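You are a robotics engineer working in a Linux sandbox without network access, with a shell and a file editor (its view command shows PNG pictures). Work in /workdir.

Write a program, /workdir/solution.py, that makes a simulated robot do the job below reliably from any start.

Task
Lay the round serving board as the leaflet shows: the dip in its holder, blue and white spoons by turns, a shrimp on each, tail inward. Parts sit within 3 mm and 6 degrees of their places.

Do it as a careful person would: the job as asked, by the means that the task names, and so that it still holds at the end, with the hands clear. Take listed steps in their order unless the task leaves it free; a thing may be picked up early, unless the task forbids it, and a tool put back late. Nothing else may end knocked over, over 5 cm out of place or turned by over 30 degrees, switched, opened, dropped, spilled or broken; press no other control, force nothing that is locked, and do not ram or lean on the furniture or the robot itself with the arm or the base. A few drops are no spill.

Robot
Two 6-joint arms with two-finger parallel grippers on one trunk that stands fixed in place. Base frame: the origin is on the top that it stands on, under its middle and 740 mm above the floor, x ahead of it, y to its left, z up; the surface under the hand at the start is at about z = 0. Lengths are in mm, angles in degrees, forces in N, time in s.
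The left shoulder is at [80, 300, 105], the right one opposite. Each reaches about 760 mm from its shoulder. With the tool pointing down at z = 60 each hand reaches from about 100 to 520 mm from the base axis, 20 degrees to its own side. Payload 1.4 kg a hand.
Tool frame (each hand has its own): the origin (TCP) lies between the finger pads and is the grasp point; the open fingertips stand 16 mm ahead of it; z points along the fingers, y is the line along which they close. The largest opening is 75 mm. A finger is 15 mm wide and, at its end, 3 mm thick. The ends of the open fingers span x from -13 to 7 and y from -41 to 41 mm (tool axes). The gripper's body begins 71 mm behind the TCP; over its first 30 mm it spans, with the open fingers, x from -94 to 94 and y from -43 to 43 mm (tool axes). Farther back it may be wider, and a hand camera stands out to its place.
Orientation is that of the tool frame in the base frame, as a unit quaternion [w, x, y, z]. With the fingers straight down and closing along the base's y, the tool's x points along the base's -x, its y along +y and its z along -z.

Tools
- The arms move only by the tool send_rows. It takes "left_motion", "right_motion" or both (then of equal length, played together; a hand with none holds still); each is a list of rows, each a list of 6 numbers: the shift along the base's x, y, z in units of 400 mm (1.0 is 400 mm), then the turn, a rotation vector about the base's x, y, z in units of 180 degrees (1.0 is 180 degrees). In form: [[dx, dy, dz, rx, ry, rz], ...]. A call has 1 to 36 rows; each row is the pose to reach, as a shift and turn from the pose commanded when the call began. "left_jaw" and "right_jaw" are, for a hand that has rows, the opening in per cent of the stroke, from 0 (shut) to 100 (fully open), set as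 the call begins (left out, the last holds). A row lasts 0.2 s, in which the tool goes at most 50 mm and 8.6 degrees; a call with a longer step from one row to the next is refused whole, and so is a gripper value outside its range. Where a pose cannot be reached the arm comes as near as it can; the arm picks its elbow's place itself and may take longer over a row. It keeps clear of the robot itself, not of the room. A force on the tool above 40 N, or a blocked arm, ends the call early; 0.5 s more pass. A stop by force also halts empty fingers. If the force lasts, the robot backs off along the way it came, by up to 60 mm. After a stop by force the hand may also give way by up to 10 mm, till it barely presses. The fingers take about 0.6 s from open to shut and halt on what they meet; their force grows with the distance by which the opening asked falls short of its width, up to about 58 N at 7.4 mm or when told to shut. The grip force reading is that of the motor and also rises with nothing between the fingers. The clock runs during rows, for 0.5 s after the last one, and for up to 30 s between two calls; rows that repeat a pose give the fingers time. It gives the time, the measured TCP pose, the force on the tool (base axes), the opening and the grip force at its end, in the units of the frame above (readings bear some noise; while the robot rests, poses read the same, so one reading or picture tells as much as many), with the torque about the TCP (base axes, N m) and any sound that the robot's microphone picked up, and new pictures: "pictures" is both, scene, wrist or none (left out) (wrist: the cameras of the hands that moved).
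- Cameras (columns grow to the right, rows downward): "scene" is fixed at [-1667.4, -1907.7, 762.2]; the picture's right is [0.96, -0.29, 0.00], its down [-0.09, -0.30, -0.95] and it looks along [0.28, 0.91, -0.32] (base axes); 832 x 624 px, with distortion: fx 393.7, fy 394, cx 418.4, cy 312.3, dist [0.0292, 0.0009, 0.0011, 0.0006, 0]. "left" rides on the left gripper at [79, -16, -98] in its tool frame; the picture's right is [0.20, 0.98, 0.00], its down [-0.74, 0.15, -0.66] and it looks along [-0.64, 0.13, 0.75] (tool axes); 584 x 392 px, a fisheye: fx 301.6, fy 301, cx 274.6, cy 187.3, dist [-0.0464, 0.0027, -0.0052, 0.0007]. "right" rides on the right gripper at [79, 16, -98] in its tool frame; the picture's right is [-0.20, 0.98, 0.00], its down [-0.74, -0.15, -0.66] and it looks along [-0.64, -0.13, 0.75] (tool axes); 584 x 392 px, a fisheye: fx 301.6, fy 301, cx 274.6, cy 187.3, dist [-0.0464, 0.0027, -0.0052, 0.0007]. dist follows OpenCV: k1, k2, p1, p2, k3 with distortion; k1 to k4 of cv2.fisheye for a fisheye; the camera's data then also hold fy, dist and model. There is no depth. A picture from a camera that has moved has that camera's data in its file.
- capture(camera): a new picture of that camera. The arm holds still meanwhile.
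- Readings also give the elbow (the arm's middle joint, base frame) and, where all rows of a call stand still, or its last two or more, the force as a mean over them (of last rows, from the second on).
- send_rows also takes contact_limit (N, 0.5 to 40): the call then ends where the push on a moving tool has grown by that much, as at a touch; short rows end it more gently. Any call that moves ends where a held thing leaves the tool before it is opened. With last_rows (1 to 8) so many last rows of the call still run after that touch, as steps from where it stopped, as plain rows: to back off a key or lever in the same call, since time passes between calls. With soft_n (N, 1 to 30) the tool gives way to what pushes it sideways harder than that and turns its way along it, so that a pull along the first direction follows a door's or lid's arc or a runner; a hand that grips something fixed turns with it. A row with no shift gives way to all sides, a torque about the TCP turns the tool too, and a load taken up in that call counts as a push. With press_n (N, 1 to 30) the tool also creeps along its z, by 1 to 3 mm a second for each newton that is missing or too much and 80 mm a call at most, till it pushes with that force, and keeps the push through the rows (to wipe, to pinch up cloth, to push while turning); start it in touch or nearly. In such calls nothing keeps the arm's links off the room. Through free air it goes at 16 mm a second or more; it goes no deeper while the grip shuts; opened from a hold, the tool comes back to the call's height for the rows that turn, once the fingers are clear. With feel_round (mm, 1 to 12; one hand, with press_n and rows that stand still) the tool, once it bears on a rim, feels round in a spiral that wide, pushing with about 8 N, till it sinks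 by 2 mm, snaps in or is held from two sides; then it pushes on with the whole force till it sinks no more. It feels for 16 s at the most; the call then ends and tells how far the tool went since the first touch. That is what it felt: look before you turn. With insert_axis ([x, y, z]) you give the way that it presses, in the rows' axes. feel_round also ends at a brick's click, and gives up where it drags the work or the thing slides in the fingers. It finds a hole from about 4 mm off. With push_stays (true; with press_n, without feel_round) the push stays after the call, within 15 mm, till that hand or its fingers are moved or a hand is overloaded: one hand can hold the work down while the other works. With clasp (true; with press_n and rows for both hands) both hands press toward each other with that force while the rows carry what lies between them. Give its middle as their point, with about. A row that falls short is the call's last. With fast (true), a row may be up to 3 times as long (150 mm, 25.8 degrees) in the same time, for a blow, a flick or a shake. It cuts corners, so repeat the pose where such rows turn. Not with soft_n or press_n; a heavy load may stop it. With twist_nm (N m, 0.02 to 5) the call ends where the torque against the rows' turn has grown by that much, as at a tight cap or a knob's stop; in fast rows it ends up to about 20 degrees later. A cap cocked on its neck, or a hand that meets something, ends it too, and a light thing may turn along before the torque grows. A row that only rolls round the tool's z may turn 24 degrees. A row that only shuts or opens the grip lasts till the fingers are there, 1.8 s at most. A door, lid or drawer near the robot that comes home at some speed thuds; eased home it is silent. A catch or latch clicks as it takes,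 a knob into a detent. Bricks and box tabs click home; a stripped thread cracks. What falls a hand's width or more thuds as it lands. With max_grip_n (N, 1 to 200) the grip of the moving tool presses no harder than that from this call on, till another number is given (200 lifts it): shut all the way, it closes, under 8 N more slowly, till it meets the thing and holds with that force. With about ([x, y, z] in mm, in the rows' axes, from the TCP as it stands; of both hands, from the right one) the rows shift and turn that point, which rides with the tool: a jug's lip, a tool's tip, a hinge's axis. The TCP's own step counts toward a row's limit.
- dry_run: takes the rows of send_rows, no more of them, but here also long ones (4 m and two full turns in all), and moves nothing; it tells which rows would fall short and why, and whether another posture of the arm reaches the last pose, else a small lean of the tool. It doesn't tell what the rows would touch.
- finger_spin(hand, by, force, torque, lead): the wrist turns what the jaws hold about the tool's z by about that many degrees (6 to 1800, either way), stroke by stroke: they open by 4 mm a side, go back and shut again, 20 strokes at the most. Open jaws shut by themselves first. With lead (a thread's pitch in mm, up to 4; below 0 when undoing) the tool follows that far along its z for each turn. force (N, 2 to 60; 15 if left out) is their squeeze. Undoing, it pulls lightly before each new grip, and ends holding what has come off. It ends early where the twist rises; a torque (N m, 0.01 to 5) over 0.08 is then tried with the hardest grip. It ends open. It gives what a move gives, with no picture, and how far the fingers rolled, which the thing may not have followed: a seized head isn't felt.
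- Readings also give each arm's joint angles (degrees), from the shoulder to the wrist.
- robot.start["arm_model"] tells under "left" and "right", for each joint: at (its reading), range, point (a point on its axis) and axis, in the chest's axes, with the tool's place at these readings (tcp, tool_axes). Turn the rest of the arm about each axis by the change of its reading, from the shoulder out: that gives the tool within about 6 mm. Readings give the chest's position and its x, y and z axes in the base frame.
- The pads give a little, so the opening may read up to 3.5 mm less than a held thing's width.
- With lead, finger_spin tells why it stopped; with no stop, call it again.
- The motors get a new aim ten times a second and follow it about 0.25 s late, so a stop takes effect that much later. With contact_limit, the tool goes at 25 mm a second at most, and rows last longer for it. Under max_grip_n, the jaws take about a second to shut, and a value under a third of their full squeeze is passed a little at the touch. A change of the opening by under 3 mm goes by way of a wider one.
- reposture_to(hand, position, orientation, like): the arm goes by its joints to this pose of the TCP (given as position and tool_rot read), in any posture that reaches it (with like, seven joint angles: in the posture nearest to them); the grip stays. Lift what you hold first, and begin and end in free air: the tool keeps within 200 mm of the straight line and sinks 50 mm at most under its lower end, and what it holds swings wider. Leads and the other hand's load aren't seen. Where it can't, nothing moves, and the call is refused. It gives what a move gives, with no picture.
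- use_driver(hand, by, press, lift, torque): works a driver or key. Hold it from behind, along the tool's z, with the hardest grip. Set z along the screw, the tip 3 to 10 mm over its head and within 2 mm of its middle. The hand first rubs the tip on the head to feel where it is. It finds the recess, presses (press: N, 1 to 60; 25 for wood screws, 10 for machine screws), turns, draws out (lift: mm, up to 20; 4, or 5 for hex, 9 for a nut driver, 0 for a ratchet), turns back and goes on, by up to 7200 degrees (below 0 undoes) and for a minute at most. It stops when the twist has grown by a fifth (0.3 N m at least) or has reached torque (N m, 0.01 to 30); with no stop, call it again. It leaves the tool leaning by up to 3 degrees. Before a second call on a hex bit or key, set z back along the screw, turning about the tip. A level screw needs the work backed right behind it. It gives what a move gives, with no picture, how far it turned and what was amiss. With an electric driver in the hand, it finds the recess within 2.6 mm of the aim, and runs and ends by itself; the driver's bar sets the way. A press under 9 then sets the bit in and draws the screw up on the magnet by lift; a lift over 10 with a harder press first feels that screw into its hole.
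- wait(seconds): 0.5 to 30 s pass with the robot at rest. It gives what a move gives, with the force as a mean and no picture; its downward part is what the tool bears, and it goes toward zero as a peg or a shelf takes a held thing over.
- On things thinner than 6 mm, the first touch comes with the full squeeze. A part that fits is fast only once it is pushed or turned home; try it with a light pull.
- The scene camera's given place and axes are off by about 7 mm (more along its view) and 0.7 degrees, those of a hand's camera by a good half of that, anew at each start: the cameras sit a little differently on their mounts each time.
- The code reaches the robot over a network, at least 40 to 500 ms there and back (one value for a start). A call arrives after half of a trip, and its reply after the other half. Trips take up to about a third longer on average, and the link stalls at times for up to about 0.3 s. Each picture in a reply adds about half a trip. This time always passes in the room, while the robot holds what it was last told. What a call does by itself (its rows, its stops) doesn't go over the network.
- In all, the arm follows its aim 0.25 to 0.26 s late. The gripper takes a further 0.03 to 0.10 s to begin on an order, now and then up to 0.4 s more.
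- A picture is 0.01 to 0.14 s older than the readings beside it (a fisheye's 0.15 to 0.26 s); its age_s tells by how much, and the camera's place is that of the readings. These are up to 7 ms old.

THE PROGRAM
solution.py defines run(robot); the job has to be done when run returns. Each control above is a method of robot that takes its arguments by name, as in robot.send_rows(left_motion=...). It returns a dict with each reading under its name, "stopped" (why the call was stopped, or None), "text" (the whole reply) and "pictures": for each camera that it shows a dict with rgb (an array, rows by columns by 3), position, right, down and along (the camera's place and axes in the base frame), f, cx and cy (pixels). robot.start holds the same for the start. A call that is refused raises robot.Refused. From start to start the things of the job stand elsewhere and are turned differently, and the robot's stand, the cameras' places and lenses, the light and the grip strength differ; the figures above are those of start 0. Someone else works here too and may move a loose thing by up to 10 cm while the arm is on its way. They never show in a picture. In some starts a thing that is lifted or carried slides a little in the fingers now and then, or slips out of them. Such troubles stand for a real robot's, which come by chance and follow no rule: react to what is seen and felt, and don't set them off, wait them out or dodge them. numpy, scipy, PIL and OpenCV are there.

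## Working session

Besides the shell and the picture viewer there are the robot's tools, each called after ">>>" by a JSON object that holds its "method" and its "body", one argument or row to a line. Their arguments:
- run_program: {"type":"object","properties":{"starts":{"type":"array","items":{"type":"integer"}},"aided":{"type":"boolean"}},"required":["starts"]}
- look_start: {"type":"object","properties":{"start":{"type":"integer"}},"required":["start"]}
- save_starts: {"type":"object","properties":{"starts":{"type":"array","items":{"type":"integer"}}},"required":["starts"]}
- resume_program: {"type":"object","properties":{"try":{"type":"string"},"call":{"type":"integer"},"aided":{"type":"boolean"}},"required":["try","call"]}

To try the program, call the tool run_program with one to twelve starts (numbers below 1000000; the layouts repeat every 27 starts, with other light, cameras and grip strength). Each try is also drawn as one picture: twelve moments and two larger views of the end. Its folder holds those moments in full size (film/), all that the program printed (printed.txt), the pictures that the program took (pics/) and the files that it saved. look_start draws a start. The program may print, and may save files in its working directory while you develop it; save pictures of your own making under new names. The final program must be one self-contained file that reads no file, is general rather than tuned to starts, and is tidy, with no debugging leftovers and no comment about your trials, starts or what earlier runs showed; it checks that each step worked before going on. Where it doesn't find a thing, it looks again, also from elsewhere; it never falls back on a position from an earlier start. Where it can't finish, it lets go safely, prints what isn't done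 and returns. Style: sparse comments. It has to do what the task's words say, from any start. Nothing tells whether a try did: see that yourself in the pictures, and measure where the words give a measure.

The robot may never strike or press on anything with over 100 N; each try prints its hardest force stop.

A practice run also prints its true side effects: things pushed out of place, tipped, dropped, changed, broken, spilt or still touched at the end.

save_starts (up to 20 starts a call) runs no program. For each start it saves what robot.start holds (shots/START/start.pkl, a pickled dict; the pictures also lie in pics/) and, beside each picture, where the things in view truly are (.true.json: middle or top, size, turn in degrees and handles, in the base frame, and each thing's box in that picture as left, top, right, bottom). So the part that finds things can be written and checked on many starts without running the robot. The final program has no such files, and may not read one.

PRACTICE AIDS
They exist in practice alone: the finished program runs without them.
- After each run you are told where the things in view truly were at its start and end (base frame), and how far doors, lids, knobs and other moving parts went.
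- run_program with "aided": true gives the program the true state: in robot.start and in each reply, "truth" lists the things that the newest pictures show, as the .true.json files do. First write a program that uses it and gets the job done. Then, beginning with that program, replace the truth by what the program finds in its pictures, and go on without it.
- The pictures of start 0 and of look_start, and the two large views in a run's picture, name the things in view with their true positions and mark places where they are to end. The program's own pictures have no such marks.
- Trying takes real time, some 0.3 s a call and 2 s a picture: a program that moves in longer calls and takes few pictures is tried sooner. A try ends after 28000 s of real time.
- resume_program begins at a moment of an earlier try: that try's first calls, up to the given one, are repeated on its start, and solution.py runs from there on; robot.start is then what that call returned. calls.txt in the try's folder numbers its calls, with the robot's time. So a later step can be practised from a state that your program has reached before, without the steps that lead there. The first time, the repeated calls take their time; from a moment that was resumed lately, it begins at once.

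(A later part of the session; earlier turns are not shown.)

```bash
cd /workdir && cat src/40_shapes.py src/50_vision.py
```

```text
# The things: convex pieces, each with the colour that it shows at its outline

BOARD_RADIUS, BOARD_TOP, SEAT_RING, SEAT_FLOOR = 135.0, 23.0, 98.0, 20.0


def ring(a, b, z, count=36):
    t = np.linspace(0, 2 * np.pi, count, endpoint=False)
    return np.stack([a * np.cos(t), b * np.sin(t), np.full(count, z)], 1)


def lathe(profile, stretch=1.0, count=36):
    return np.vstack([ring(stretch * r, r, z, count) for r, z in profile])


def roll_shape(sections):
    return np.vstack([ring(r, .93 * r, x, 20)[:, [2, 0, 1]] + (0, 0, z) for x, r, z in sections])


def corners(xs, ys, zs):
    return np.array(list(itertools.product(xs, ys, zs)), float)


def spoon_shape(colour):
    bowl = np.vstack([ring(*size) for size in (
        (33, 21.9, 19.5), (33.2, 22, 18.3), (31.1, 20.2, 10.8), (27.6, 17.5, 6.8), (22, 13.2, 0))])
    handle = [corners([x], [-y, y], [z - 2.1, z]) for x, y, z in (
        (31, 7.7, 17.7), (42, 6.9, 24.9), (52, 6.7, 30.3), (62, 7.3, 33),
        (72, 8.2, 34), (81, 8.2, 32.9), (84.8, 3.2, 33.2))]
    return [(colour, bowl)] + [(colour, np.vstack(pair)) for pair in zip(handle, handle[1:])]


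def shrimp_shape():
    body = roll_shape([(-22, 11.1, 0), (-16, 13.5, 0), (16, 13.3, 0), (22, 10.8, 0)])
    neck = roll_shape([(-21, 7.9, -.4), (-35, 3.5, 6.9)])
    fin = np.array([(x, y, 6.7 - .49 * (x + 35) + z) for z in (-.8, .8) for x, y in (
        (-34, 0), (-35, 3.1), (-41, 7.8), (-46.1, 8.9), (-49.2, 6), (-47.7, 0))])
    return [("crust", body), ("flesh", neck), ("red", fin), ("red", fin * (1, -1, 1))]


def finger_shape(opening):
    cuts = [np.vstack([corners([x0], [y, y0], [z]), corners([x1], [y, y1], [z])])
            for z, x0, x1, y, y0, y1 in (
                (13.05, -3.8, 3.8, 0, 2, 2), (12.05, -7.1, 6.3, 0, 2.6, 2.6),
                (-13.15, -28.7, 5.6, .7, 6.7, 7.4), (-55.15, -66.3, 6, 3.5, 22, 24.5),
                (-72, -100, 7, 3.5, 24, 27))]
    return [("black", (np.vstack(piece) + (0, opening / 2, 0)) * (1, side, 1))
            for side in (-1, 1) for piece in (cuts[:3], cuts[2:])]


def rim(a, b, z, poses=np.eye(4)):
    """Points on the edge of a hollow, and directions along it."""
    along = ring(-b, -a, 0) @ turn(2, 90)[:3, :3] @ np.swapaxes(poses[..., :3, :3], -1, -2)
    return np.c_[apply(poses, ring(a, b, z)).reshape(-1, 3), along.reshape(-1, 3)]


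RIMS = {
    "board": ("wood", np.vstack([rim(23.5, 23.5, BOARD_TOP),
                                 rim(23.35, 14.5, BOARD_TOP, turn(2, 60 * np.arange(6)) @ shift(SEAT_RING))])),
    "holder": ("lip", rim(25.5, 25.5, 27.8)),
    "dip": ("white", rim(21.65, 21.65, 41)),
}
SHAPES = {
    "board": [("wood", lathe([(134.7, BOARD_TOP - 1.15), (134.7, 0)], count=120))],
    "leaflet": [("white", np.vstack([corners([-6, 190], [-220, 220], [0]), corners([184], [-220, 220], [265])]))],
    "holder": [("copper", lathe([(28.7, 27.8), (28.1, 7)])), ("copper", lathe([(21, 7), (21, .8)]))],
    "dip": [("white", lathe([(24.3, 41), (24.1, 1.4)]))],
    "blue spoon": spoon_shape("blue"),
    "white spoon": spoon_shape("white"),
    "shrimp": shrimp_shape(),
}
PARTS = {"holder": 1, "dip": 1, "blue spoon": 3, "white spoon": 3, "shrimp": 6}
REST_HEIGHT = {"shrimp": 13.5}
ROUND = ("holder", "dip")


@functools.cache
def skin(kind):
    """Points that cover a thing's surface."""
    step = {"board": 7.0, "leaflet": 12.0}.get(kind, 4.0)
    cover = []
    for _, points in SHAPES[kind]:
        grid = corners(*(np.arange(lo, hi + step, step) for lo, hi in zip(points.min(0), points.max(0))))
        faces = ConvexHull(points).equations
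        depth = grid @ faces[:, :3].T + faces[:, 3]
        near = abs(depth.max(1)) <= step / 2
        cover += [points, (grid - depth.max(1)[:, None] * faces[depth.argmax(1), :3])[near]]
    return np.vstack(cover)


class Thing:
    def __init__(self, kind, pose, shape=None):
        self.kind, self.pose = kind, pose
        self.shape = shape or SHAPES[kind]
        self.points = np.vstack([points for _, points in self.shape])
        self.hidden_below = BOARD_TOP - 3 if kind == "board" else -np.inf
        self.seat, self.riders = None, []

    def move(self, pose):
        for rider in self.riders:
            rider.pose = pose @ inv(self.pose) @ rider.pose
        self.pose = pose

    @property
    def middle(self):
        return apply(self.pose, [(self.points.min(0) + self.points.max(0)) / 2])[0]


# Pictures

# Lower bounds, upper bounds and their softness, for log brightness, log red/green and
# log green/blue, all taken against the colour of the table.
COLOURS = {
    "table": ((-.9, -.08, -.1), (.35, .1, .12), (.2, .06, .06)),
    "black": ((-9, -.5, -.5), (-.25, .5, .5), (.2, .1, .1)),
    "wood": ((.12, .14, .2), (9, .48, .7), (.3, .1, .15)),
    "white": ((.2, -.12, -.15), (9, .2, .17), (.7, .1, .1)),
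    "china": ((.48, -.12, -.15), (9, .16, .15), (.8, .1, .1)),
    "blue": ((-9, -9, -9), (9, .1, -.22), (.2, .1, .3)),
    "copper": ((-9, .42, 0), (9, 9, 9), (.2, .66, .1)),
    "lip": ((-9, -9, -9), (9, .72, 9), (.2, .6, .1)),
    "crust": ((-9, .22, .48), (9, .62, 9), (.2, .1, .4)),
    "flesh": ((.4, .17, 0), (9, .6, .33), (.5, .1, .1)),
    "red": ((-.2, .56, 0), (9, 9, .85), (.2, .3, .1)),
}


def tones(rgb):
    r, g, b = np.moveaxis(np.log(rgb + .08), -1, 0)
    return np.stack([(r + g) / 2 - .08, r - g, g - b], -1)


def likeness(tone, bounds):
    inside = np.minimum(tone - bounds[..., 0, :], bounds[..., 1, :] - tone) / bounds[..., 2, :]
    return np.clip(inside.min(-1) + .5, 0, 1)


def sample(image, pixels):
    return cv2.remap(image, pixels.astype(np.float32), None, cv2.INTER_LINEAR)


class View:
    """A picture from an arm's camera. Its slack is what the joints were off when it was taken."""

    def __init__(self, arm, picture):
        self.arm, self.q, self.opening = arm, arm.q + arm.play, arm.opening
        self.rgb = cv2.GaussianBlur(picture["rgb"].astype(np.float32), (0, 0), .6)
        self.stated = np.r_[[picture[key] for key in ("f", "fy", "cx", "cy")], picture["dist"]]
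        self.slack = np.zeros(6)
        self.free = np.ones(self.rgb.shape[:2], np.float32)
        self.update()
        self.slope = np.stack([between(self.pose, arm.tool(self.q, cal) @ arm.camera_mount(cal))
                               for cal in arm.cal + .01 * np.eye(17, len(arm.cal))], 1) / .01

    def update(self):
        self.tool = self.arm.tool(self.q + self.slack)
        self.pose = self.tool @ self.arm.camera_mount()
        self.eye = self.pose[:3, 3]
        f, excess, *rest = self.arm.cal[17:]
        true = self.stated + np.r_[f, f + excess, rest, 0, 0, 0]
        self.focal, self.centre, self.lens = true[:2], true[2:4], np.r_[true[:3:-1], 1]

    def project(self, points):
        v = (points - self.eye) @ self.pose[:3, :3]
        across = np.hypot(v[..., 0], v[..., 1]) + 1e-9
        angle = np.minimum(np.arctan2(across, v[..., 2]), 1.6)
        scale = angle * np.polyval(self.lens, angle**2) / across
        return v[..., :2] * scale[..., None] * self.focal + self.centre

    def hit(self, pixels, height):
        """Where the rays through these pixels meet a level plane."""
        m = (pixels - self.centre) / self.focal
        angle = bent = norm(m, axis=-1, keepdims=True) + 1e-9
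        for _ in range(6):
            angle = bent / np.polyval(self.lens, np.minimum(angle, 1.6)**2)
        ray = np.concatenate([m * np.sin(angle) / bent, np.cos(angle)], -1) @ self.pose[:3, :3].T
        return self.eye + ray * (height - self.eye[2]) / np.minimum(ray[..., 2:], -.02)

    def paint(self, image, thing, value):
        for _, points in thing.shape:
            pixels = self.project(apply(thing.pose, points))
            cv2.fillConvexPoly(image, cv2.convexHull(np.round(pixels).astype(np.int32)), value)

    def mask(self, balls=()):
        """Marks what the lens's edge, the own hand and these balls hide."""
        free = np.zeros(self.rgb.shape[:2], np.uint8)
        cv2.circle(free, np.round(self.centre).astype(int), 300, 1, -1)
        body = [("black", corners([-60, 7], [y, y + 15], [-71, -95])) for y in range(-60, 60, 15)]
        self.paint(free, Thing("hand", self.tool, finger_shape(self.opening) + body), 0)
        for centres, radii in balls:
            ahead = unit(centres - self.eye) @ self.pose[:3, 2] > .3
            sizes = 1.15 * self.focal[0] * radii / norm(centres - self.eye, axis=1)
            for pixel, size in zip(self.project(centres[ahead]), sizes[ahead]):
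                cv2.circle(free, np.round(pixel).astype(int), int(size), 0, -1)
        self.free = cv2.erode(free, np.ones((5, 5)), borderValue=0).astype(np.float32)

    def shows(self, thing):
        way = thing.middle - self.eye
        if norm(way) > 520 or -way[2] < .4 * norm(way) and norm(way) > 190:
            return False
        return sample(self.free, self.project(apply(thing.pose, thing.points))[None]).mean() > .1

    def clearness(self, place, size):
        """About 1 for an open, steep view of the place's surroundings from 300 mm."""
        around = place * (1, 1, 0) + ring(size, size, 20) * np.linspace(0, 1, 4)[:, None, None]
        distance = max(norm(place - self.eye), 200)
        return sample(self.free, self.project(around)).mean()**3 * self.eye[2] * 300**2 / distance**3

    def sights(self, things, reach):
        """Sights of the things in view, of which the higher hide the lower."""
        sights, open_to = [], np.ones_like(self.free)
        for thing in sorted(filter(self.shows, things), key=lambda thing: -thing.middle[2]):
            sights.append(Sight(self, thing, reach, self.free * cv2.erode(open_to, np.ones((3, 3)))))
            self.paint(open_to, thing, 0)
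        return sights

    def colour_map(self, colour):
        tone = tones(self.rgb / self.arm.grey)
        return likeness(tone, np.float32(COLOURS[colour])) * self.free


def outline(view, thing, count=110):
    """Points on the outline and inner rims: pixels, outward normals, colour bounds, which are inner."""
    points = apply(thing.pose, thing.points)
    ahead = unit(points.mean(0) - view.eye)
    right = unit(np.cross(view.pose[:3, 1], ahead))
    plane = np.stack([right, np.cross(ahead, right)])
    flat = view.focal[0] * (points - view.eye) @ plane.T / ((points - view.eye) @ ahead)[:, None]
    hulls, begin = [], 0
    for _, piece in thing.shape:
        part = flat[begin:begin + len(piece)].astype(np.float32)
        hulls.append(begin + cv2.convexHull(part, returnPoints=False)[:, 0])
        begin += len(piece)
    sizes = [len(hull) for hull in hulls]
    a, b = np.concatenate(hulls), np.concatenate([np.roll(hull, -1) for hull in hulls])
    side = flat[b] - flat[a]
    out = unit(side[:, ::-1] * (1, -1))
    run = np.r_[0, np.cumsum(norm(side, axis=1) + 1e-9)]
    count = min(count * min(len(hulls), 1.5), run[-1] / 2)
    at = np.interp(np.arange(.5, count - .1) * run[-1] / count, run, np.arange(len(run)))
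    k, part = at.astype(int), at[:, None] % 1
    beyond = (flat[a[k]] + part * side[k] + .7 * out[k]) @ out.T - (out * flat[a]).sum(1)
    bare = np.maximum.reduceat(beyond, np.cumsum([0] + sizes[:-1]), axis=1).min(1) > 0
    k, part = k[bare], part[bare]
    points = points[a[k]] * (1 - part) + points[b[k]] * part
    along = side[k] @ plane
    bounds = np.repeat([COLOURS[colour] for colour, _ in thing.shape], sizes, 0)[k]
    outer = len(points)
    if thing.kind in RIMS:
        colour, rims = RIMS[thing.kind]
        points = np.vstack([points, apply(thing.pose, rims[:, :3])])
        along = np.vstack([along, rims[:, 3:] @ thing.pose[:3, :3].T])
        bounds = np.vstack([bounds, np.broadcast_to(COLOURS[colour], (len(rims), 3, 3))])
    pixels = view.project(points)
    normals = unit((view.project(points + .1 * unit(along)) - pixels)[:, ::-1] * (1, -1))
    keep = points[:, 2] > thing.hidden_below
    return points[keep], pixels[keep], normals[keep], bounds[keep], np.flatnonzero(keep) >= outer


class Sight:
    """The edges that a view shows within reach (pixels) of a thing's outline."""

    def __init__(self, view, thing, reach, free):
        self.view, self.thing = view, thing
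        points, pixels, normals, bounds, inner = outline(view, thing)
        self.share = self.quality = self.count = 0
        if not len(points):
            return
        steps = np.arange(-reach - 4, reach + 4.1, .5)
        strips = pixels[:, None] + normals[:, None] * steps[:, None]
        rgb = sample(view.rgb, strips) / view.arm.grey
        free = sample(free, strips) > .99
        like = gaussian_filter1d(likeness(tones(rgb), bounds[:, None]), 1.2, axis=1)
        fall = (like[:, 3:-13] - like[:, 13:-3]) * (free[:, 4:-12] & free[:, 12:-4])
        change = norm(gaussian_filter1d(rgb, 1.2, axis=1, order=1), axis=2)
        peak = (change[:, 8:-8] >= change[:, 7:-9]) & (change[:, 8:-8] > change[:, 9:-7])
        score = np.where(peak & (fall > .22), fall * np.sqrt(change[:, 8:-8]), 0)
        j = score.argmax(1) + 8
        before, top, after = (change[np.arange(len(j)), j + d] for d in (-1, 0, 1))
        offset = steps[j] + .25 * (before - after) / np.minimum(before - 2 * top + after, -1e-9)
        middle = len(steps) // 2
        seen = free[:, middle - 4:middle + 5].all(1)
        found = seen & (score.max(1) > 0)
        pixels_per_mm = view.focal[0] / norm(points - view.eye, axis=1)
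        noise = np.hypot(.3, ROUGHNESS.get(thing.kind, .25) * pixels_per_mm)
        telling = ~inner | (thing.kind == "board")
        self.share, self.count = seen[telling].sum() / max(telling.sum(), 1), found.sum()
        self.quality = (found & (abs(offset) < 1 + 1.5 * noise))[telling].sum() / max(seen[telling].sum(), 12)
        wall = ((view.project(points - (0, 0, 2.5)) - pixels) * normals).sum(1) * inner * (thing.kind != "holder")
        noise = norm([noise, np.maximum(wall, 0), .1 / (top + .01)], axis=0)
        self.points = apply(inv(thing.pose), points[found])
        self.normals, self.noise = normals[found], np.hypot(noise[found], (reach - 2) / 3)
        self.edges = (pixels + normals * offset[:, None])[found]

    def equations(self, origin):
        """Weighted misses, and their slopes for a nudge about the origin and for the calibration."""
        view, points = self.view, apply(self.thing.pose, self.points)
        probes = view.project(points + .01 * np.eye(4, 3, -1)[:, None])
        miss = ((probes - self.edges) * self.normals).sum(-1)
        push, miss = (miss[1:] - miss[0]).T / .01, miss[0]
        by_thing, by_eye = (np.c_[push, np.radians(np.cross(points - o, push))] for o in (origin, view.eye))
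        ray = (probes[0] - view.centre) / view.focal
        wider = (ray * self.normals).sum(1)
        by_lens = np.c_[wider, ray[:, 1] * self.normals[:, 1], self.normals, wider * (ray**2).sum(1) * view.focal[0]]
        independent = min(1, (100 if self.thing.kind == "board" else 25) / self.count)
        weight = np.sqrt(independent / (self.noise**2 + .5 * miss**2))
        rows = weight[:, None] * np.c_[miss, by_thing, -by_eye @ view.slope, by_lens]
        if self.thing.kind in PARTS:
            # Light and blur swell or shrink an outline as a whole; that says little of distance.
            swell = SWELL * weight
            rows -= np.outer(unit(swell), unit(swell) @ rows) * (1 - 1 / np.hypot(1, norm(swell)))
        return rows[:, 0], rows[:, 1:7], rows[:, 7:]


SWELL = .6
ROUGHNESS = {"board": .05, "shrimp": .6}
SLACK = np.array([.12, .08, .08, .12, .12, .12])
RIGID = np.full(6, 1e-3)


def lying(thing):
    """The spread of the pose of a thing that lies on the table or the tray."""
    return np.array([30, 30, 2 if thing.kind == "shrimp" else .05, .05, .05, .01 if thing.kind in ROUND else 30])


def adjust(views, spreads, reaches=(6, 3, 2), arms=(), slack=SLACK):
    """Fits things ({thing: spread of its pose}), views and the arms' calibration to the edges."""
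    sigma = {**spreads, **{view: slack for view in views}, **{arm: CAL_SPREAD for arm in arms}}
    ends = np.cumsum([len(s) for s in sigma.values()])
    index = {key: np.arange(end - len(sigma[key]), end) for key, end in zip(sigma, ends)}
    prior = np.concatenate(list(sigma.values()))**-2.0
    x = np.concatenate([np.zeros(6 * len(spreads))] + [view.slack for view in views]
                       + [arm.cal - CAL_MEAN for arm in arms])
    guess = {thing: thing.pose for thing in spreads}
    axes = {thing: np.kron(np.eye(2), turn(2, yaw_of(thing.pose))[:3, :3]) for thing in spreads}
    carrier = {rider: thing for thing in spreads for rider in thing.riders} | {thing: thing for thing in spreads}
    for reach in reaches:
        sights = [sight for view in views for sight in view.sights(carrier, reach)]
        for _ in range(2):
            normal, pull = np.diag(prior), prior * x
            for sight in sights:
                if sight.count < 10 or reach < 3 and sight.quality < .3:
                    continue
                view, thing = sight.view, carrier[sight.thing]
                miss, by_thing, by_cal = sight.equations(thing.pose[:3, 3])
                at = np.r_[index[thing], index[view], index.get(view.arm, [])].astype(int)
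                slope = np.c_[by_thing @ axes[thing], by_cal[:, :6], by_cal][:, :len(at)]
                normal[np.ix_(at, at)] += slope.T @ slope
                pull[at] += slope.T @ miss
            x = x - np.linalg.solve(normal, pull)
            for thing in spreads:
                thing.move(nudge(guess[thing], axes[thing] @ x[index[thing]]))
            for arm in arms:
                arm.cal = CAL_MEAN + x[index[arm]]
            for view in views:
                view.slack = x[index[view]]
                view.update()
    return sights


def align(view, thing, evidence, reach, step=2):
    """Slides the thing, level, to where its outline best parts its colours from others."""
    _, pixels, normals, bounds, inner = outline(view, thing, 40)
    if thing.kind in PARTS:
        pixels, normals, bounds = pixels[~inner], normals[~inner], bounds[~inner]
    grid = np.arange(-reach, reach + 1, step)
    moves = corners(grid, grid, [0])[:, None, :2]
    score = np.zeros(len(moves))
    for colour, image in evidence.items():
        own = (bounds == COLOURS[colour]).all((1, 2))
        if own.any():
            within, beyond = (sample(image, moves + pixels[own] + d * normals[own]) for d in (-3, 3))
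            score += (within * (sample(view.free, moves + pixels[own] + 3 * normals[own]) - beyond)).sum(1)
    middle = thing.middle
    spot = view.hit(view.project(middle) + moves[score.argmax(), 0], middle[2])
    thing.pose = shift(*(spot - middle)) @ thing.pose
    return score.max() / max(len(pixels), 1)


def evidence_for(view, kind):
    return {colour: cv2.GaussianBlur(view.colour_map(colour), (0, 0), 1.2)
            for colour in {colour for colour, _ in SHAPES[kind]}}


CELL = 4.0


def cells(x0, x1, y0, y1):
    return np.stack(np.meshgrid(np.arange(x0, x1, CELL), np.arange(y0, y1, CELL), [0.0], indexing="ij"), -1)[:, :, 0]


TABLE = cells(-160, 720, -1020, 1020)


def top_view(views, area, colour, height):
    """How much the views show this colour over the cells: on average, and at the most."""
    total, weights, most = np.zeros((3,) + area.shape[:2])
    for view in views:
        way = area + (0, 0, height) - view.eye
        near = (norm(way, axis=2) < 560) & (-way[..., 2] > .33 * norm(way, axis=2))
        pixels = np.full(area.shape[:2] + (2,), -9.0)
        pixels[near] = view.project(view.eye + way[near])
        near &= sample(view.free, pixels) > .99
        like = likeness(tones(sample(view.rgb, pixels)[near] / view.arm.grey), np.array(COLOURS[colour]))
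        weight = -way[near, 2] * (300 / norm(way[near], axis=1))**3 / 300
        total[near] += weight * like
        weights[near] += weight
        most[near] = np.maximum(most[near], like)
    return total / (weights + .02), most


# The colour by which a thing is first noticed, the height where it shows and half its width.
PATCHES = {
    "board": ("wood", 23, 120), "holder": ("copper", 22, 28), "dip": ("red", 36, 18),
    "blue spoon": ("blue", 16, 24), "white spoon": ("china", 16, 24), "shrimp": ("crust", 16, 16),
}


def patches(views, area, kind):
    """Places where the thing's colour stands out, the clearest first."""
    colour, height, size = PATCHES[kind]
    mean, _ = top_view(views, area, colour, height)
    inner, outer = (cv2.GaussianBlur(mean, (0, 0), f * size / CELL) for f in (.5, 1.3))
    contrast = inner - outer
    peaks = (contrast >= cv2.dilate(contrast, np.ones((9, 9)))) & (contrast > .08)
    return area[peaks][np.argsort(-contrast[peaks])]


def agreement(sights, thing):
    """How well the thing's outline was found, over all views that show it."""
    sights = [sight for sight in sights if sight.thing is thing]
    weights = [s.share**2 * (250 / norm(s.view.eye - s.thing.middle))**2 for s in sights]
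    return np.dot(weights, [s.quality for s in sights]) / (sum(weights) + .05)


def recognise(views, kind, place):
    """The best fit of a part of this kind near the place, and its agreement."""
    views = sorted(views, key=lambda view: -view.clearness(place, 2 * PATCHES[kind][2]))[:6]
    evidence = evidence_for(views[0], kind)
    trials = [Thing(kind, shift(*place[:2], REST_HEIGHT.get(kind, 0)) @ turn(2, heading))
              for heading in ([0] if kind in ROUND else range(0, 360, 15))]
    reach = 2 * int(2600 / max(norm(place - views[0].eye), 150))
    scores = np.array([align(views[0], trial, evidence, reach) for trial in trials])
    scores[(scores < np.roll(scores, 1)) | (scores < np.roll(scores, -1))] = 0
    fits = [(None, 0)]
    for k in np.argsort(-scores)[:3]:
        if scores[k] > max(.1, .6 * scores.max()):
            thing = trials[k]
            align(views[0], thing, evidence, 6, 1)
            adjust([copy.copy(views[0])], {thing: lying(thing)}, (8, 4))
            fits.append((thing, agreement(adjust([copy.copy(v) for v in views], {thing: lying(thing)}), thing)))
    return max(fits, key=lambda fit: fit[1])


def board_in(view, guesses):
    """The board's pose as this view alone shows it, or None."""
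    evidence = evidence_for(view, "board")
    board = max((Thing("board", pose) for pose in guesses), key=lambda b: align(view, b, evidence, 48, 3))
    sights = adjust([view], {board: np.array([30, 30, 30, 4, 4, 10])}, (8, 5, 3, 2), slack=RIGID)
    return board.pose if sights and sights[0].quality > .7 and sights[0].share > .35 else None


def find_leaflets(bare, views):
    """Leaflets, from their long, straight front edges on the table."""
    white = cv2.GaussianBlur(top_view(views, TABLE, "white", 0)[0], (0, 0), .8)
    before, behind = np.roll(white, 1, 0), np.roll(white, -1, 0)
    edge = np.sqrt(np.clip((behind - np.maximum(before, .25)) / .25, 0, 1.3)) * (np.roll(bare, 3, 0) > .5)
    window, headings, scores = cells(-80, 81, -260, 261), np.arange(-12, 13), []
    for heading in headings:
        x, y, _ = np.moveaxis(window @ turn(2, heading)[:3, :3], -1, 0)
        line = np.maximum(1 - abs(x) / CELL, 0) * CELL / 420
        scores.append(cv2.filter2D(edge - bare * (edge < .4), -1, line * (abs(y) < 210))
                      - cv2.filter2D(edge, -1, line * (abs(y) > 210)))
    best, leaflets = np.max(scores, 0) * (abs(TABLE[..., 0] - 480) < 200), []
    while best.max() > .25:
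        at = np.unravel_index(best.argmax(), best.shape)
        leaflets.append(Thing("leaflet", shift(*TABLE[at]) @ turn(2, headings[np.argmax(scores, 0)[at]])))
        leaflets[-1].score = best.max()
        best[norm((TABLE - TABLE[at]) * (1.5, 1, 1), axis=2) < 420] = 0
    return leaflets
```

```bash
cd /workdir && cat src/60_plan.py src/70_scene.py
```

```text
# Room to move in

POLE = np.vstack([beads((0, 0, 0, 53), (0, 0, 36, 55), 4), beads((0, 0, 55, 48), (0, 0, 90, 36), 3),
                  beads((0, 0, 105, 20), (-150, 0, 555, 20), 30)])
FOOT = np.vstack([beads((0, 0, -105, 43), (0, 0, -60, 42), 5), beads((0, 0, -40, 38), (0, 0, 0, 38), 3)])


def gap(balls, others):
    (centres, radii), (other_centres, other_radii) = balls, others
    squares = ((centres**2).sum(-1)[..., None] + (other_centres**2).sum(-1)[..., None, :]
               - 2 * centres @ np.swapaxes(other_centres, -1, -2))
    return (np.sqrt(abs(squares)) - radii[:, None] - other_radii).min((-1, -2))


def joined(groups):
    return np.concatenate([g[0] for g in groups], -2), np.concatenate([g[1] for g in groups])


class Space:
    """What an arm has to keep clear of: things, clutter, the table and the robot."""

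    def __init__(self, things, clutter, postures):
        self.tree = cKDTree(np.vstack([apply(t.pose, skin(t.kind)) for t in things] + [clutter]))
        self.postures = postures

    def room(self, arm, q, opening, load=None):
        """Clearance at these joint angles, negative also beyond the joints' range."""
        within = joint_room(q) > 1.5
        room = joint_room(q) / 2 - 40
        if not within.any():
            return room
        upper, fore, wrist, hand = arm.balls(q[within], opening)
        if load is not None:
            hand = joined([hand, (apply(arm.tool(q[within]), load), np.full(len(load), 2.0))])
        moving = joined([fore, wrist, hand])
        fixed = [(POLE[:, :3], POLE[:, 3])] + [(apply(a.base(), FOOT[:, :3]), FOOT[:, 3]) for a in self.postures]
        for other, posture in self.postures.items():
            if other is not arm:
                fixed += [(c[::2], r[::2] + 12) for c, r in other.balls(posture, STROKE)]
        things = self.tree.query(moving[0], distance_upper_bound=80)[0]
        room[within] = np.min([(np.minimum(things, moving[0][..., 2]) - moving[1]).min(-1),
                               1.5 * gap(moving, joined(fixed)) - 4, 1.5 * gap(hand, upper) - 4], 0)
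        return np.minimum(room, 38)

    def route(self, arm, goal, load=None):
        """A dense joint path to the goal. With a load, the tool turns only about the vertical."""
        ends = np.array([arm.aim, goal])
        a, b = (to_polar(inv(arm.foot) @ tool) for tool in arm.tool(ends))
        spare = self.room(arm, ends, arm.opening, load) - 1

        def through(knots):
            legs = map(np.linspace, [a, *knots], [*knots, b], (10, 18, 18, 10))
            return arm.solve(arm.foot @ from_polar(np.vstack(list(legs))))

        def lack(path, plenty=26):
            away = abs(np.nan_to_num(path)[:, None] - ends).max(2)
            wanted = np.minimum((spare + 1.5 * away).min(1), plenty)
            return np.maximum(wanted - self.room(arm, path, arm.opening, load), 0)

        def trials():
            for radius, rise in itertools.product((None, 300, 240, 380, 190), (None, 0, 30, 60)):
                knots = np.linspace(a, b, 3)
                knots[:, 1] = radius or knots[:, 1]
                knots[:, 2] = knots[:, 2] if rise is None else knots[:, 2].max() + rise
                yield knots
            scale = np.array([20, 40, 30, 25, 10, 6]) * (np.arange(6) < (6 if load is None else 4))
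            for _ in range(400):
                yield best + RANDOM.normal(0, scale, (3, 6)) * (RANDOM.random((3, 6)) < .35)

        if load is None and not lack(np.linspace(*ends, 40)).any():
            return np.linspace(*ends, 40)
        best, least = None, np.inf
        for knots in trials():
            amiss = norm(lack(through(knots)))
            if amiss < least:
                best, least = knots, amiss
            if least < 2:
                break
        if lack(through(best), 14).max() > 6:
            raise Trouble(f"the {arm.side} arm has no clear way")
        return through(best)


# Grasps

PARKED = 90
WIDTH = {"holder": 56.5, "dip": 48.0, "blue spoon": 44.0, "white spoon": 44.0, "shrimp": 26.5}
# Height of the gripped spot on the part, and how far the fingers reach past it.
BITE = {"holder": (24, 14), "dip": (38, 8), "blue spoon": (18, 9), "white spoon": (18, 9), "shrimp": (0, 5)}
# How deep a part sinks into what bears it.
DEPTH = {"holder": 6, "dip": 17, "blue spoon": 3, "white spoon": 3, "shrimp": 6}
FINGERTIP = 13.0
HOVER = 60.0


def parked(arm):
    return np.r_[PARKED * arm.sign, REST[1:]]


def gape(kind, askew=False):
    return min(WIDTH[kind] + (14 if kind == "shrimp" else 20) + 30 * askew, 70 if askew else STROKE)


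@functools.cache
def grasps(kind, askew=False):
    """Tool poses in the part's frame, and what each costs. Those askew only serve to fetch it."""
    height, past = BITE[kind]
    flips, leans = ((0,) if kind in ROUND else (0, 180)), ((-14, 0, 14) if kind == "shrimp" else (0,))
    if askew:
        flips, leans, past = np.add.outer(flips, (-55, -42, -28, -14, 0, 14, 28, 42, 55)).ravel(), (-9, 0, 9), past - 2
    flip, lean, pitch = corners(flips, leans, np.arange(-40, 25 if kind == "shrimp" else 41, 8)).T
    poses = shift(z=height) @ turn(2, flip) @ turn(0, lean) @ turn(1, pitch) @ DOWN @ shift(2, 0, past - FINGERTIP)
    return poses, ((pitch + 4) / 24)**2 + (lean / 12)**2 + (wrap(flip, 180) / 20)**2


def raised(arm, tool, rise=HOVER):
    """Poses above the given ones, drawn in where the arm would otherwise be too short."""
    inward = unit((arm.foot[:3, 3] - tool[..., :3, 3]) * (1, 1, 0))
    best = None
    for back in (40, 25, 12, 0):
        pose = shift(*np.moveaxis((back * inward + (0, 0, HOVER)) * rise / HOVER, -1, 0)) @ tool
        within = joint_room(arm.solve(pose)) > 3
        best = pose if best is None else np.where(within[..., None, None], pose, best)
    return best


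def effort(space, arm, tools, opening, depth):
    """What it costs to stand at these tool poses and to come down on them; inf if it can't be done."""
    shape, tools = tools.shape[:-2], tools.reshape(-1, 4, 4)
    cost = np.full(len(tools), np.inf)
    q = arm.solve(tools)
    plumb = arm.solve(shift(z=depth + 8) @ tools)
    at = np.flatnonzero((joint_room(q) > 3) & (joint_room(plumb) > 1.5))
    room = space.room(arm, q[at], opening)
    at, room = at[room > 1.5], room[room > 1.5]
    above = arm.solve(raised(arm, tools[at]))
    for part in (.35, 1):
        room = np.minimum(room, space.room(arm, q[at] + part * (above - q[at]), opening))
    stops = np.minimum(joint_room(q[at]), joint_room(above))
    cost[at] = np.where(room > 1.5, 4 / np.maximum(room, 1) + 4 / np.maximum(stops, 1), np.inf)
    return cost.reshape(shape)


def stances(space, arm, kind, pose, grips, opening):
    """For each grip on a part at this pose: the cheapest tool pose, and its cost."""
    spins = turn(2, np.arange(0, 360, 15) if kind in ROUND else [0])
    tools = pose @ spins[:, None] @ grips
    cost = effort(space, arm, tools, opening, DEPTH[kind])
    return tools[cost.argmin(0), np.arange(len(grips))], cost.min(0)


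def vantages(space, arm, place, distance, count):
    """Postures, as unlike as may be, from which the camera looks down on the place."""
    yaw, pitch, roll, right, down, far = RANDOM.uniform(
        (-115, -35, -25, -.4, -.42, .9), (115, 25, 25, .4, -.15, 1.6), (8000, 6)).T
    way = place - arm.foot[:3, 3]
    tools = turn(2, bearing(way[1], way[0]) + yaw) @ turn(1, pitch) @ turn(0, roll) @ DOWN
    cameras = tools @ arm.camera_mount()
    rays = np.einsum("nij,nj->ni", cameras[:, :3, :3], unit(np.c_[right, down, np.ones(len(far))]))
    tools[:, :3, 3] = place - rays * distance * far[:, None] - cameras[:, :3, 3]
    q = arm.solve(tools)
    at = np.flatnonzero((joint_room(q) > 5) & (tools[:, 2, 3] > 110) & (rays[:, 2] < -.5))[:700]
    at = at[space.room(arm, q[at], STROKE) > 35]
    if not len(at):
        return []
    q, sharpness = q[at], rays[at, 2]**2 / far[at]**2
    poses = np.array([arm.tool(q, arm.cal + .01 * step) for step in np.eye(18, len(arm.cal), -1) * CAL_SPREAD])
    slopes = ((poses[1:] - poses[0])[..., :3, :] * (200, 200, 200, 1)).reshape(17, len(q), 12) / .01
    gains = np.einsum("ink,jnk,n->nij", slopes, slopes, sharpness)
    chosen, fresh = [], np.ones(len(q), bool)
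    while len(chosen) < count and fresh.any():
        chosen.append((np.linalg.slogdet(np.eye(17) + gains[chosen].sum(0) + gains)[1] * fresh).argmax())
        fresh &= norm(q - q[chosen[-1]], axis=1) > 28
    tour, left = [arm.aim], list(q[chosen])
    while left:
        tour.append(left.pop(np.argmin([norm(posture - tour[-1]) for posture in left])))
    return tour[1:]


# Getting to know the table

SWEEP = np.array([
    (0, -25, 22, 83, 0, 0), (-35, -25, 30, 80, 0, 15), (-70, -22, 22, 83, 10, 0),
    (-100, -25, 30, 83, 0, 0), (-60, 8, -12, 83, -10, -20), (-22, 10, -15, 80, 12, 15),
    (22, 10, -15, 80, -12, -15), (60, 8, -12, 83, 10, 20), (100, -25, 30, 83, 0, 0),
    (70, -22, 22, 83, -10, 0), (35, -25, 30, 80, 0, -15)])
FOUND = .62


class Scene:
    def __init__(self, robot):
        self.arms = [Arm(robot, side) for side in ("left", "right")]
        self.board, self.parts, self.leaflets = None, [], []
        self.bare, self.clutter = np.ones(TABLE.shape[:2]), np.zeros((1, 3))

    def of(self, kind):
        return [part for part in self.parts if part.kind == kind]

    def things(self):
        return [thing for thing in [self.board, *self.parts, *self.leaflets] if thing is not None]

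    def space(self, *without):
        things = [thing for thing in self.things() if thing not in without]
        return Space(things, self.clutter, {arm: parked(arm) for arm in self.arms})

    def travel(self, arm, goal, without=(), load=None, opening=None):
        space = self.space(*without)
        for other in self.arms:
            if other is not arm and abs(other.aim - parked(other)).max() > 3:
                drive({other: paced(space.route(other, parked(other)))})
        drive({arm: paced(space.route(arm, goal, load), 1 if load is None else .8)}, opening)

    def look(self, arm):
        reply = drive({arm: [arm.aim]}, pictures="wrist")
        view = View(arm, reply["pictures"][arm.side])
        view.mask(self.blocking(arm))
        return view

    def blocking(self, arm):
        other = self.arms[arm is self.arms[0]]
        return [(POLE[:, :3], POLE[:, 3]), *other.balls(other.q, other.opening)]

    def look_at(self, arm, place, distance, count):
        views = []
        for posture in vantages(self.space(), arm, place, distance, count):
            with contextlib.suppress(Trouble):
                self.travel(arm, posture, opening=STROKE)
                views.append(self.look(arm))
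        return views

    def sweep(self):
        """Looks round with both arms; learns each camera's grey and its place on the hand."""
        views, blocking = [], []
        for posture in SWEEP:
            paths = {arm: paced(np.linspace(arm.aim, posture, 40)) for arm in self.arms}
            reply = drive({arm: [*path, posture, posture] for arm, path in paths.items()}, STROKE, pictures="wrist")
            views += [View(arm, reply["pictures"][arm.side]) for arm in self.arms]
            blocking += [self.blocking(arm) for arm in self.arms]
        drive({arm: paced(np.linspace(arm.aim, parked(arm), 40)) for arm in self.arms})
        for arm in self.arms:
            learn_camera([view for view in views if view.arm is arm])
        for view, balls in zip(views, blocking):
            view.update()
            view.mask(balls)
        return views

    def spot_board(self, views):
        for place in patches(views, TABLE, "board")[:6]:
            for view in sorted(views, key=lambda view: -view.clearness(place, BOARD_RADIUS))[:3]:
                pose = board_in(view, shift(*place) @ turn(2, np.arange(0, 60, 6)))
                if pose is not None:
                    return shift(*pose[:2, 3]) @ turn(2, yaw_of(pose))
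        return None

    def chart(self, views):
        """Maps the bare table, the leaflets, and all that is neither bare nor known."""
        self.bare = top_view(views, TABLE, "table", 0)[1]
        self.leaflets = [leaflet for leaflet in find_leaflets(self.bare, views) if not any(
            (abs(apply(inv(leaflet.pose), [part.middle])[0, :2] - (95, 0)) < (95, 190)).all() for part in self.parts)]
        strange = TABLE[::3, ::3][cv2.erode(cv2.blur(self.bare, (5, 5)), np.ones((7, 7)))[::3, ::3] < .2]
        strange = strange[(strange[:, 0] > 170) | (abs(strange[:, 1]) > 450) & (strange[:, 0] > 60)]
        for thing in self.things():
            # The tray lies round the shrimps and is low.
            margin = {"shrimp": 190, "leaflet": 70}.get(thing.kind, 50)
            strange = strange[cKDTree(apply(thing.pose, skin(thing.kind))[:, :2]).query(strange[:, :2])[0] > margin]
        self.clutter = np.vstack([strange + (0, 0, height) for height in (15, 40, 65, 90, 110)])

    def survey(self):
        views = self.sweep()
        self.chart(views)
        for _ in self.roam(views, np.array([300.0, 0, 0]), 2):
            pose = self.spot_board(views)
            if pose is not None:
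                break
        else:
            raise Trouble("the board is not to be seen")
        self.board = Thing("board", pose)
        for arm in self.arms:
            views += self.look_at(arm, self.board.middle, 260, 8)
        calibrate(views, self.board, self.arms)
        for _ in range(2):
            for kind in PARTS:
                self.find(views, kind)
            adjust(views, {t: lying(t) for t in [self.board, *self.parts]}, arms=self.arms)
        self.chart(views)
        for kind in PARTS:
            if len(self.of(kind)) < PARTS[kind]:
                self.search(kind, np.mean([t.middle for t in self.of(kind) or [self.board]], 0), views)
        adjust(views, {t: lying(t) for t in [self.board, *self.parts]}, (3, 2), self.arms)
        self.chart(views)
        note('survey', self, views)

    def find(self, views, kind):
        """Adds the parts of this kind that the views show. Returns places worth a closer look."""
        doubtful = []
        if len(self.of(kind)) == PARTS[kind] or not views:
            return doubtful
        for place in patches(views, TABLE, kind)[:25]:
            if any(norm(part.pose[:2, 3] - place[:2]) < 18 for part in self.of(kind)):
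                continue
            thing, score = recognise(views, kind, place)
            if score < .35 or any(apart(part.pose, thing.pose) < 22 for part in self.of(kind)):
                continue
            if score < FOUND:
                doubtful.append((-score, *thing.middle))
                continue
            self.parts.append(thing)
            if len(self.of(kind)) == PARTS[kind]:
                break
        return [np.array(entry[1:]) for entry in sorted(doubtful)]

    def roam(self, views, around, enough, hints=()):
        """Adds views of the hinted places, then of all that are not yet seen well, nearest first."""
        grid = corners(np.arange(20, 600, 140), np.arange(-840, 841, 140), [15])
        grid = sorted(grid, key=lambda place: norm(place - around))
        visited = []
        while True:
            yield
            unseen = (p for p in grid if max((view.clearness(p, 70) for view in views), default=0) < enough)
            place = next((p for p in itertools.chain(hints, unseen) if all(norm(p - v) > 30 for v in visited)), None)
            if place is None or len(visited) > 6:
                return
            visited.append(place)
            arm = min(self.arms, key=lambda arm: norm(arm.foot[:3, 3] - place))
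            if norm(arm.foot[:2, 3] - place[:2]) < 680:
                views += self.look_at(arm, place, 220, 2)

    def search(self, kind, around, views):
        hints = [] if views else [around]
        for _ in self.roam(views, around, .3, hints):
            hints[:] = self.find(views, kind)[:2] or hints
            if len(self.of(kind)) == PARTS[kind]:
                return


def learn_camera(views):
    arm = views[0].arm
    pixels = np.vstack([view.rgb[10:150:6, 120:430:6].reshape(-1, 3) for view in views])
    grey = np.percentile(pixels, 30, axis=0)
    for bounds in [((-.9, -.2, -.25), (.4, .16, .2), (.1, .1, .1))] * 2 + [COLOURS["table"]]:
        grey = np.median(pixels[likeness(tones(pixels / grey), np.array(bounds)) > .5], 0)
    arm.grey = grey.astype(np.float32)
    mean = copy.copy(views[0])
    mean.rgb = np.mean([view.rgb for view in views], 0)
    mean.free = mean.free * (np.arange(len(mean.free)) < 270)[:, None]
    fingers = Thing("hand", mean.tool, finger_shape(STROKE))
    adjust([mean], {fingers: np.array([8, 8, 8, .3, .3, .3])}, (24, 12, 6, 3, 2, 2), slack=RIGID)
    arm.mount = inv(fingers.pose) @ mean.pose


def calibrate(views, board, arms):
    """Calibrates the arms on the board: roughly by its pose in each view, then by its edges."""
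    poses = [(view, board_in(view, [board.pose])) for view in views if view.shows(board)]
    poses = [(view, inv(view.pose) @ pose) for view, pose in poses if pose is not None]

    def unpack(x):
        return dict(zip(arms, CAL_MEAN + x[3:].reshape(2, -1) * CAL_SPREAD)), nudge(board.pose, [*x[:2], 0, 0, 0, x[2]])

    def misses(x):
        cal, pose = unpack(x)
        return np.concatenate([x[3:]] + [
            between(pose, v.arm.tool(v.q, cal[v.arm]) @ v.arm.camera_mount(cal[v.arm]) @ seen) / (2, 2, 2, 1, 1, 1)
            for v, seen in poses])

    cal, board.pose = unpack(least_squares(misses, np.zeros(3 + 2 * len(CAL_MEAN)), loss="soft_l1", max_nfev=15).x)
    for arm in arms:
        arm.cal = cal[arm]
    for view in views:
        view.update()
    adjust(views, {board: lying(board)}, (8, 4, 2), arms)
```

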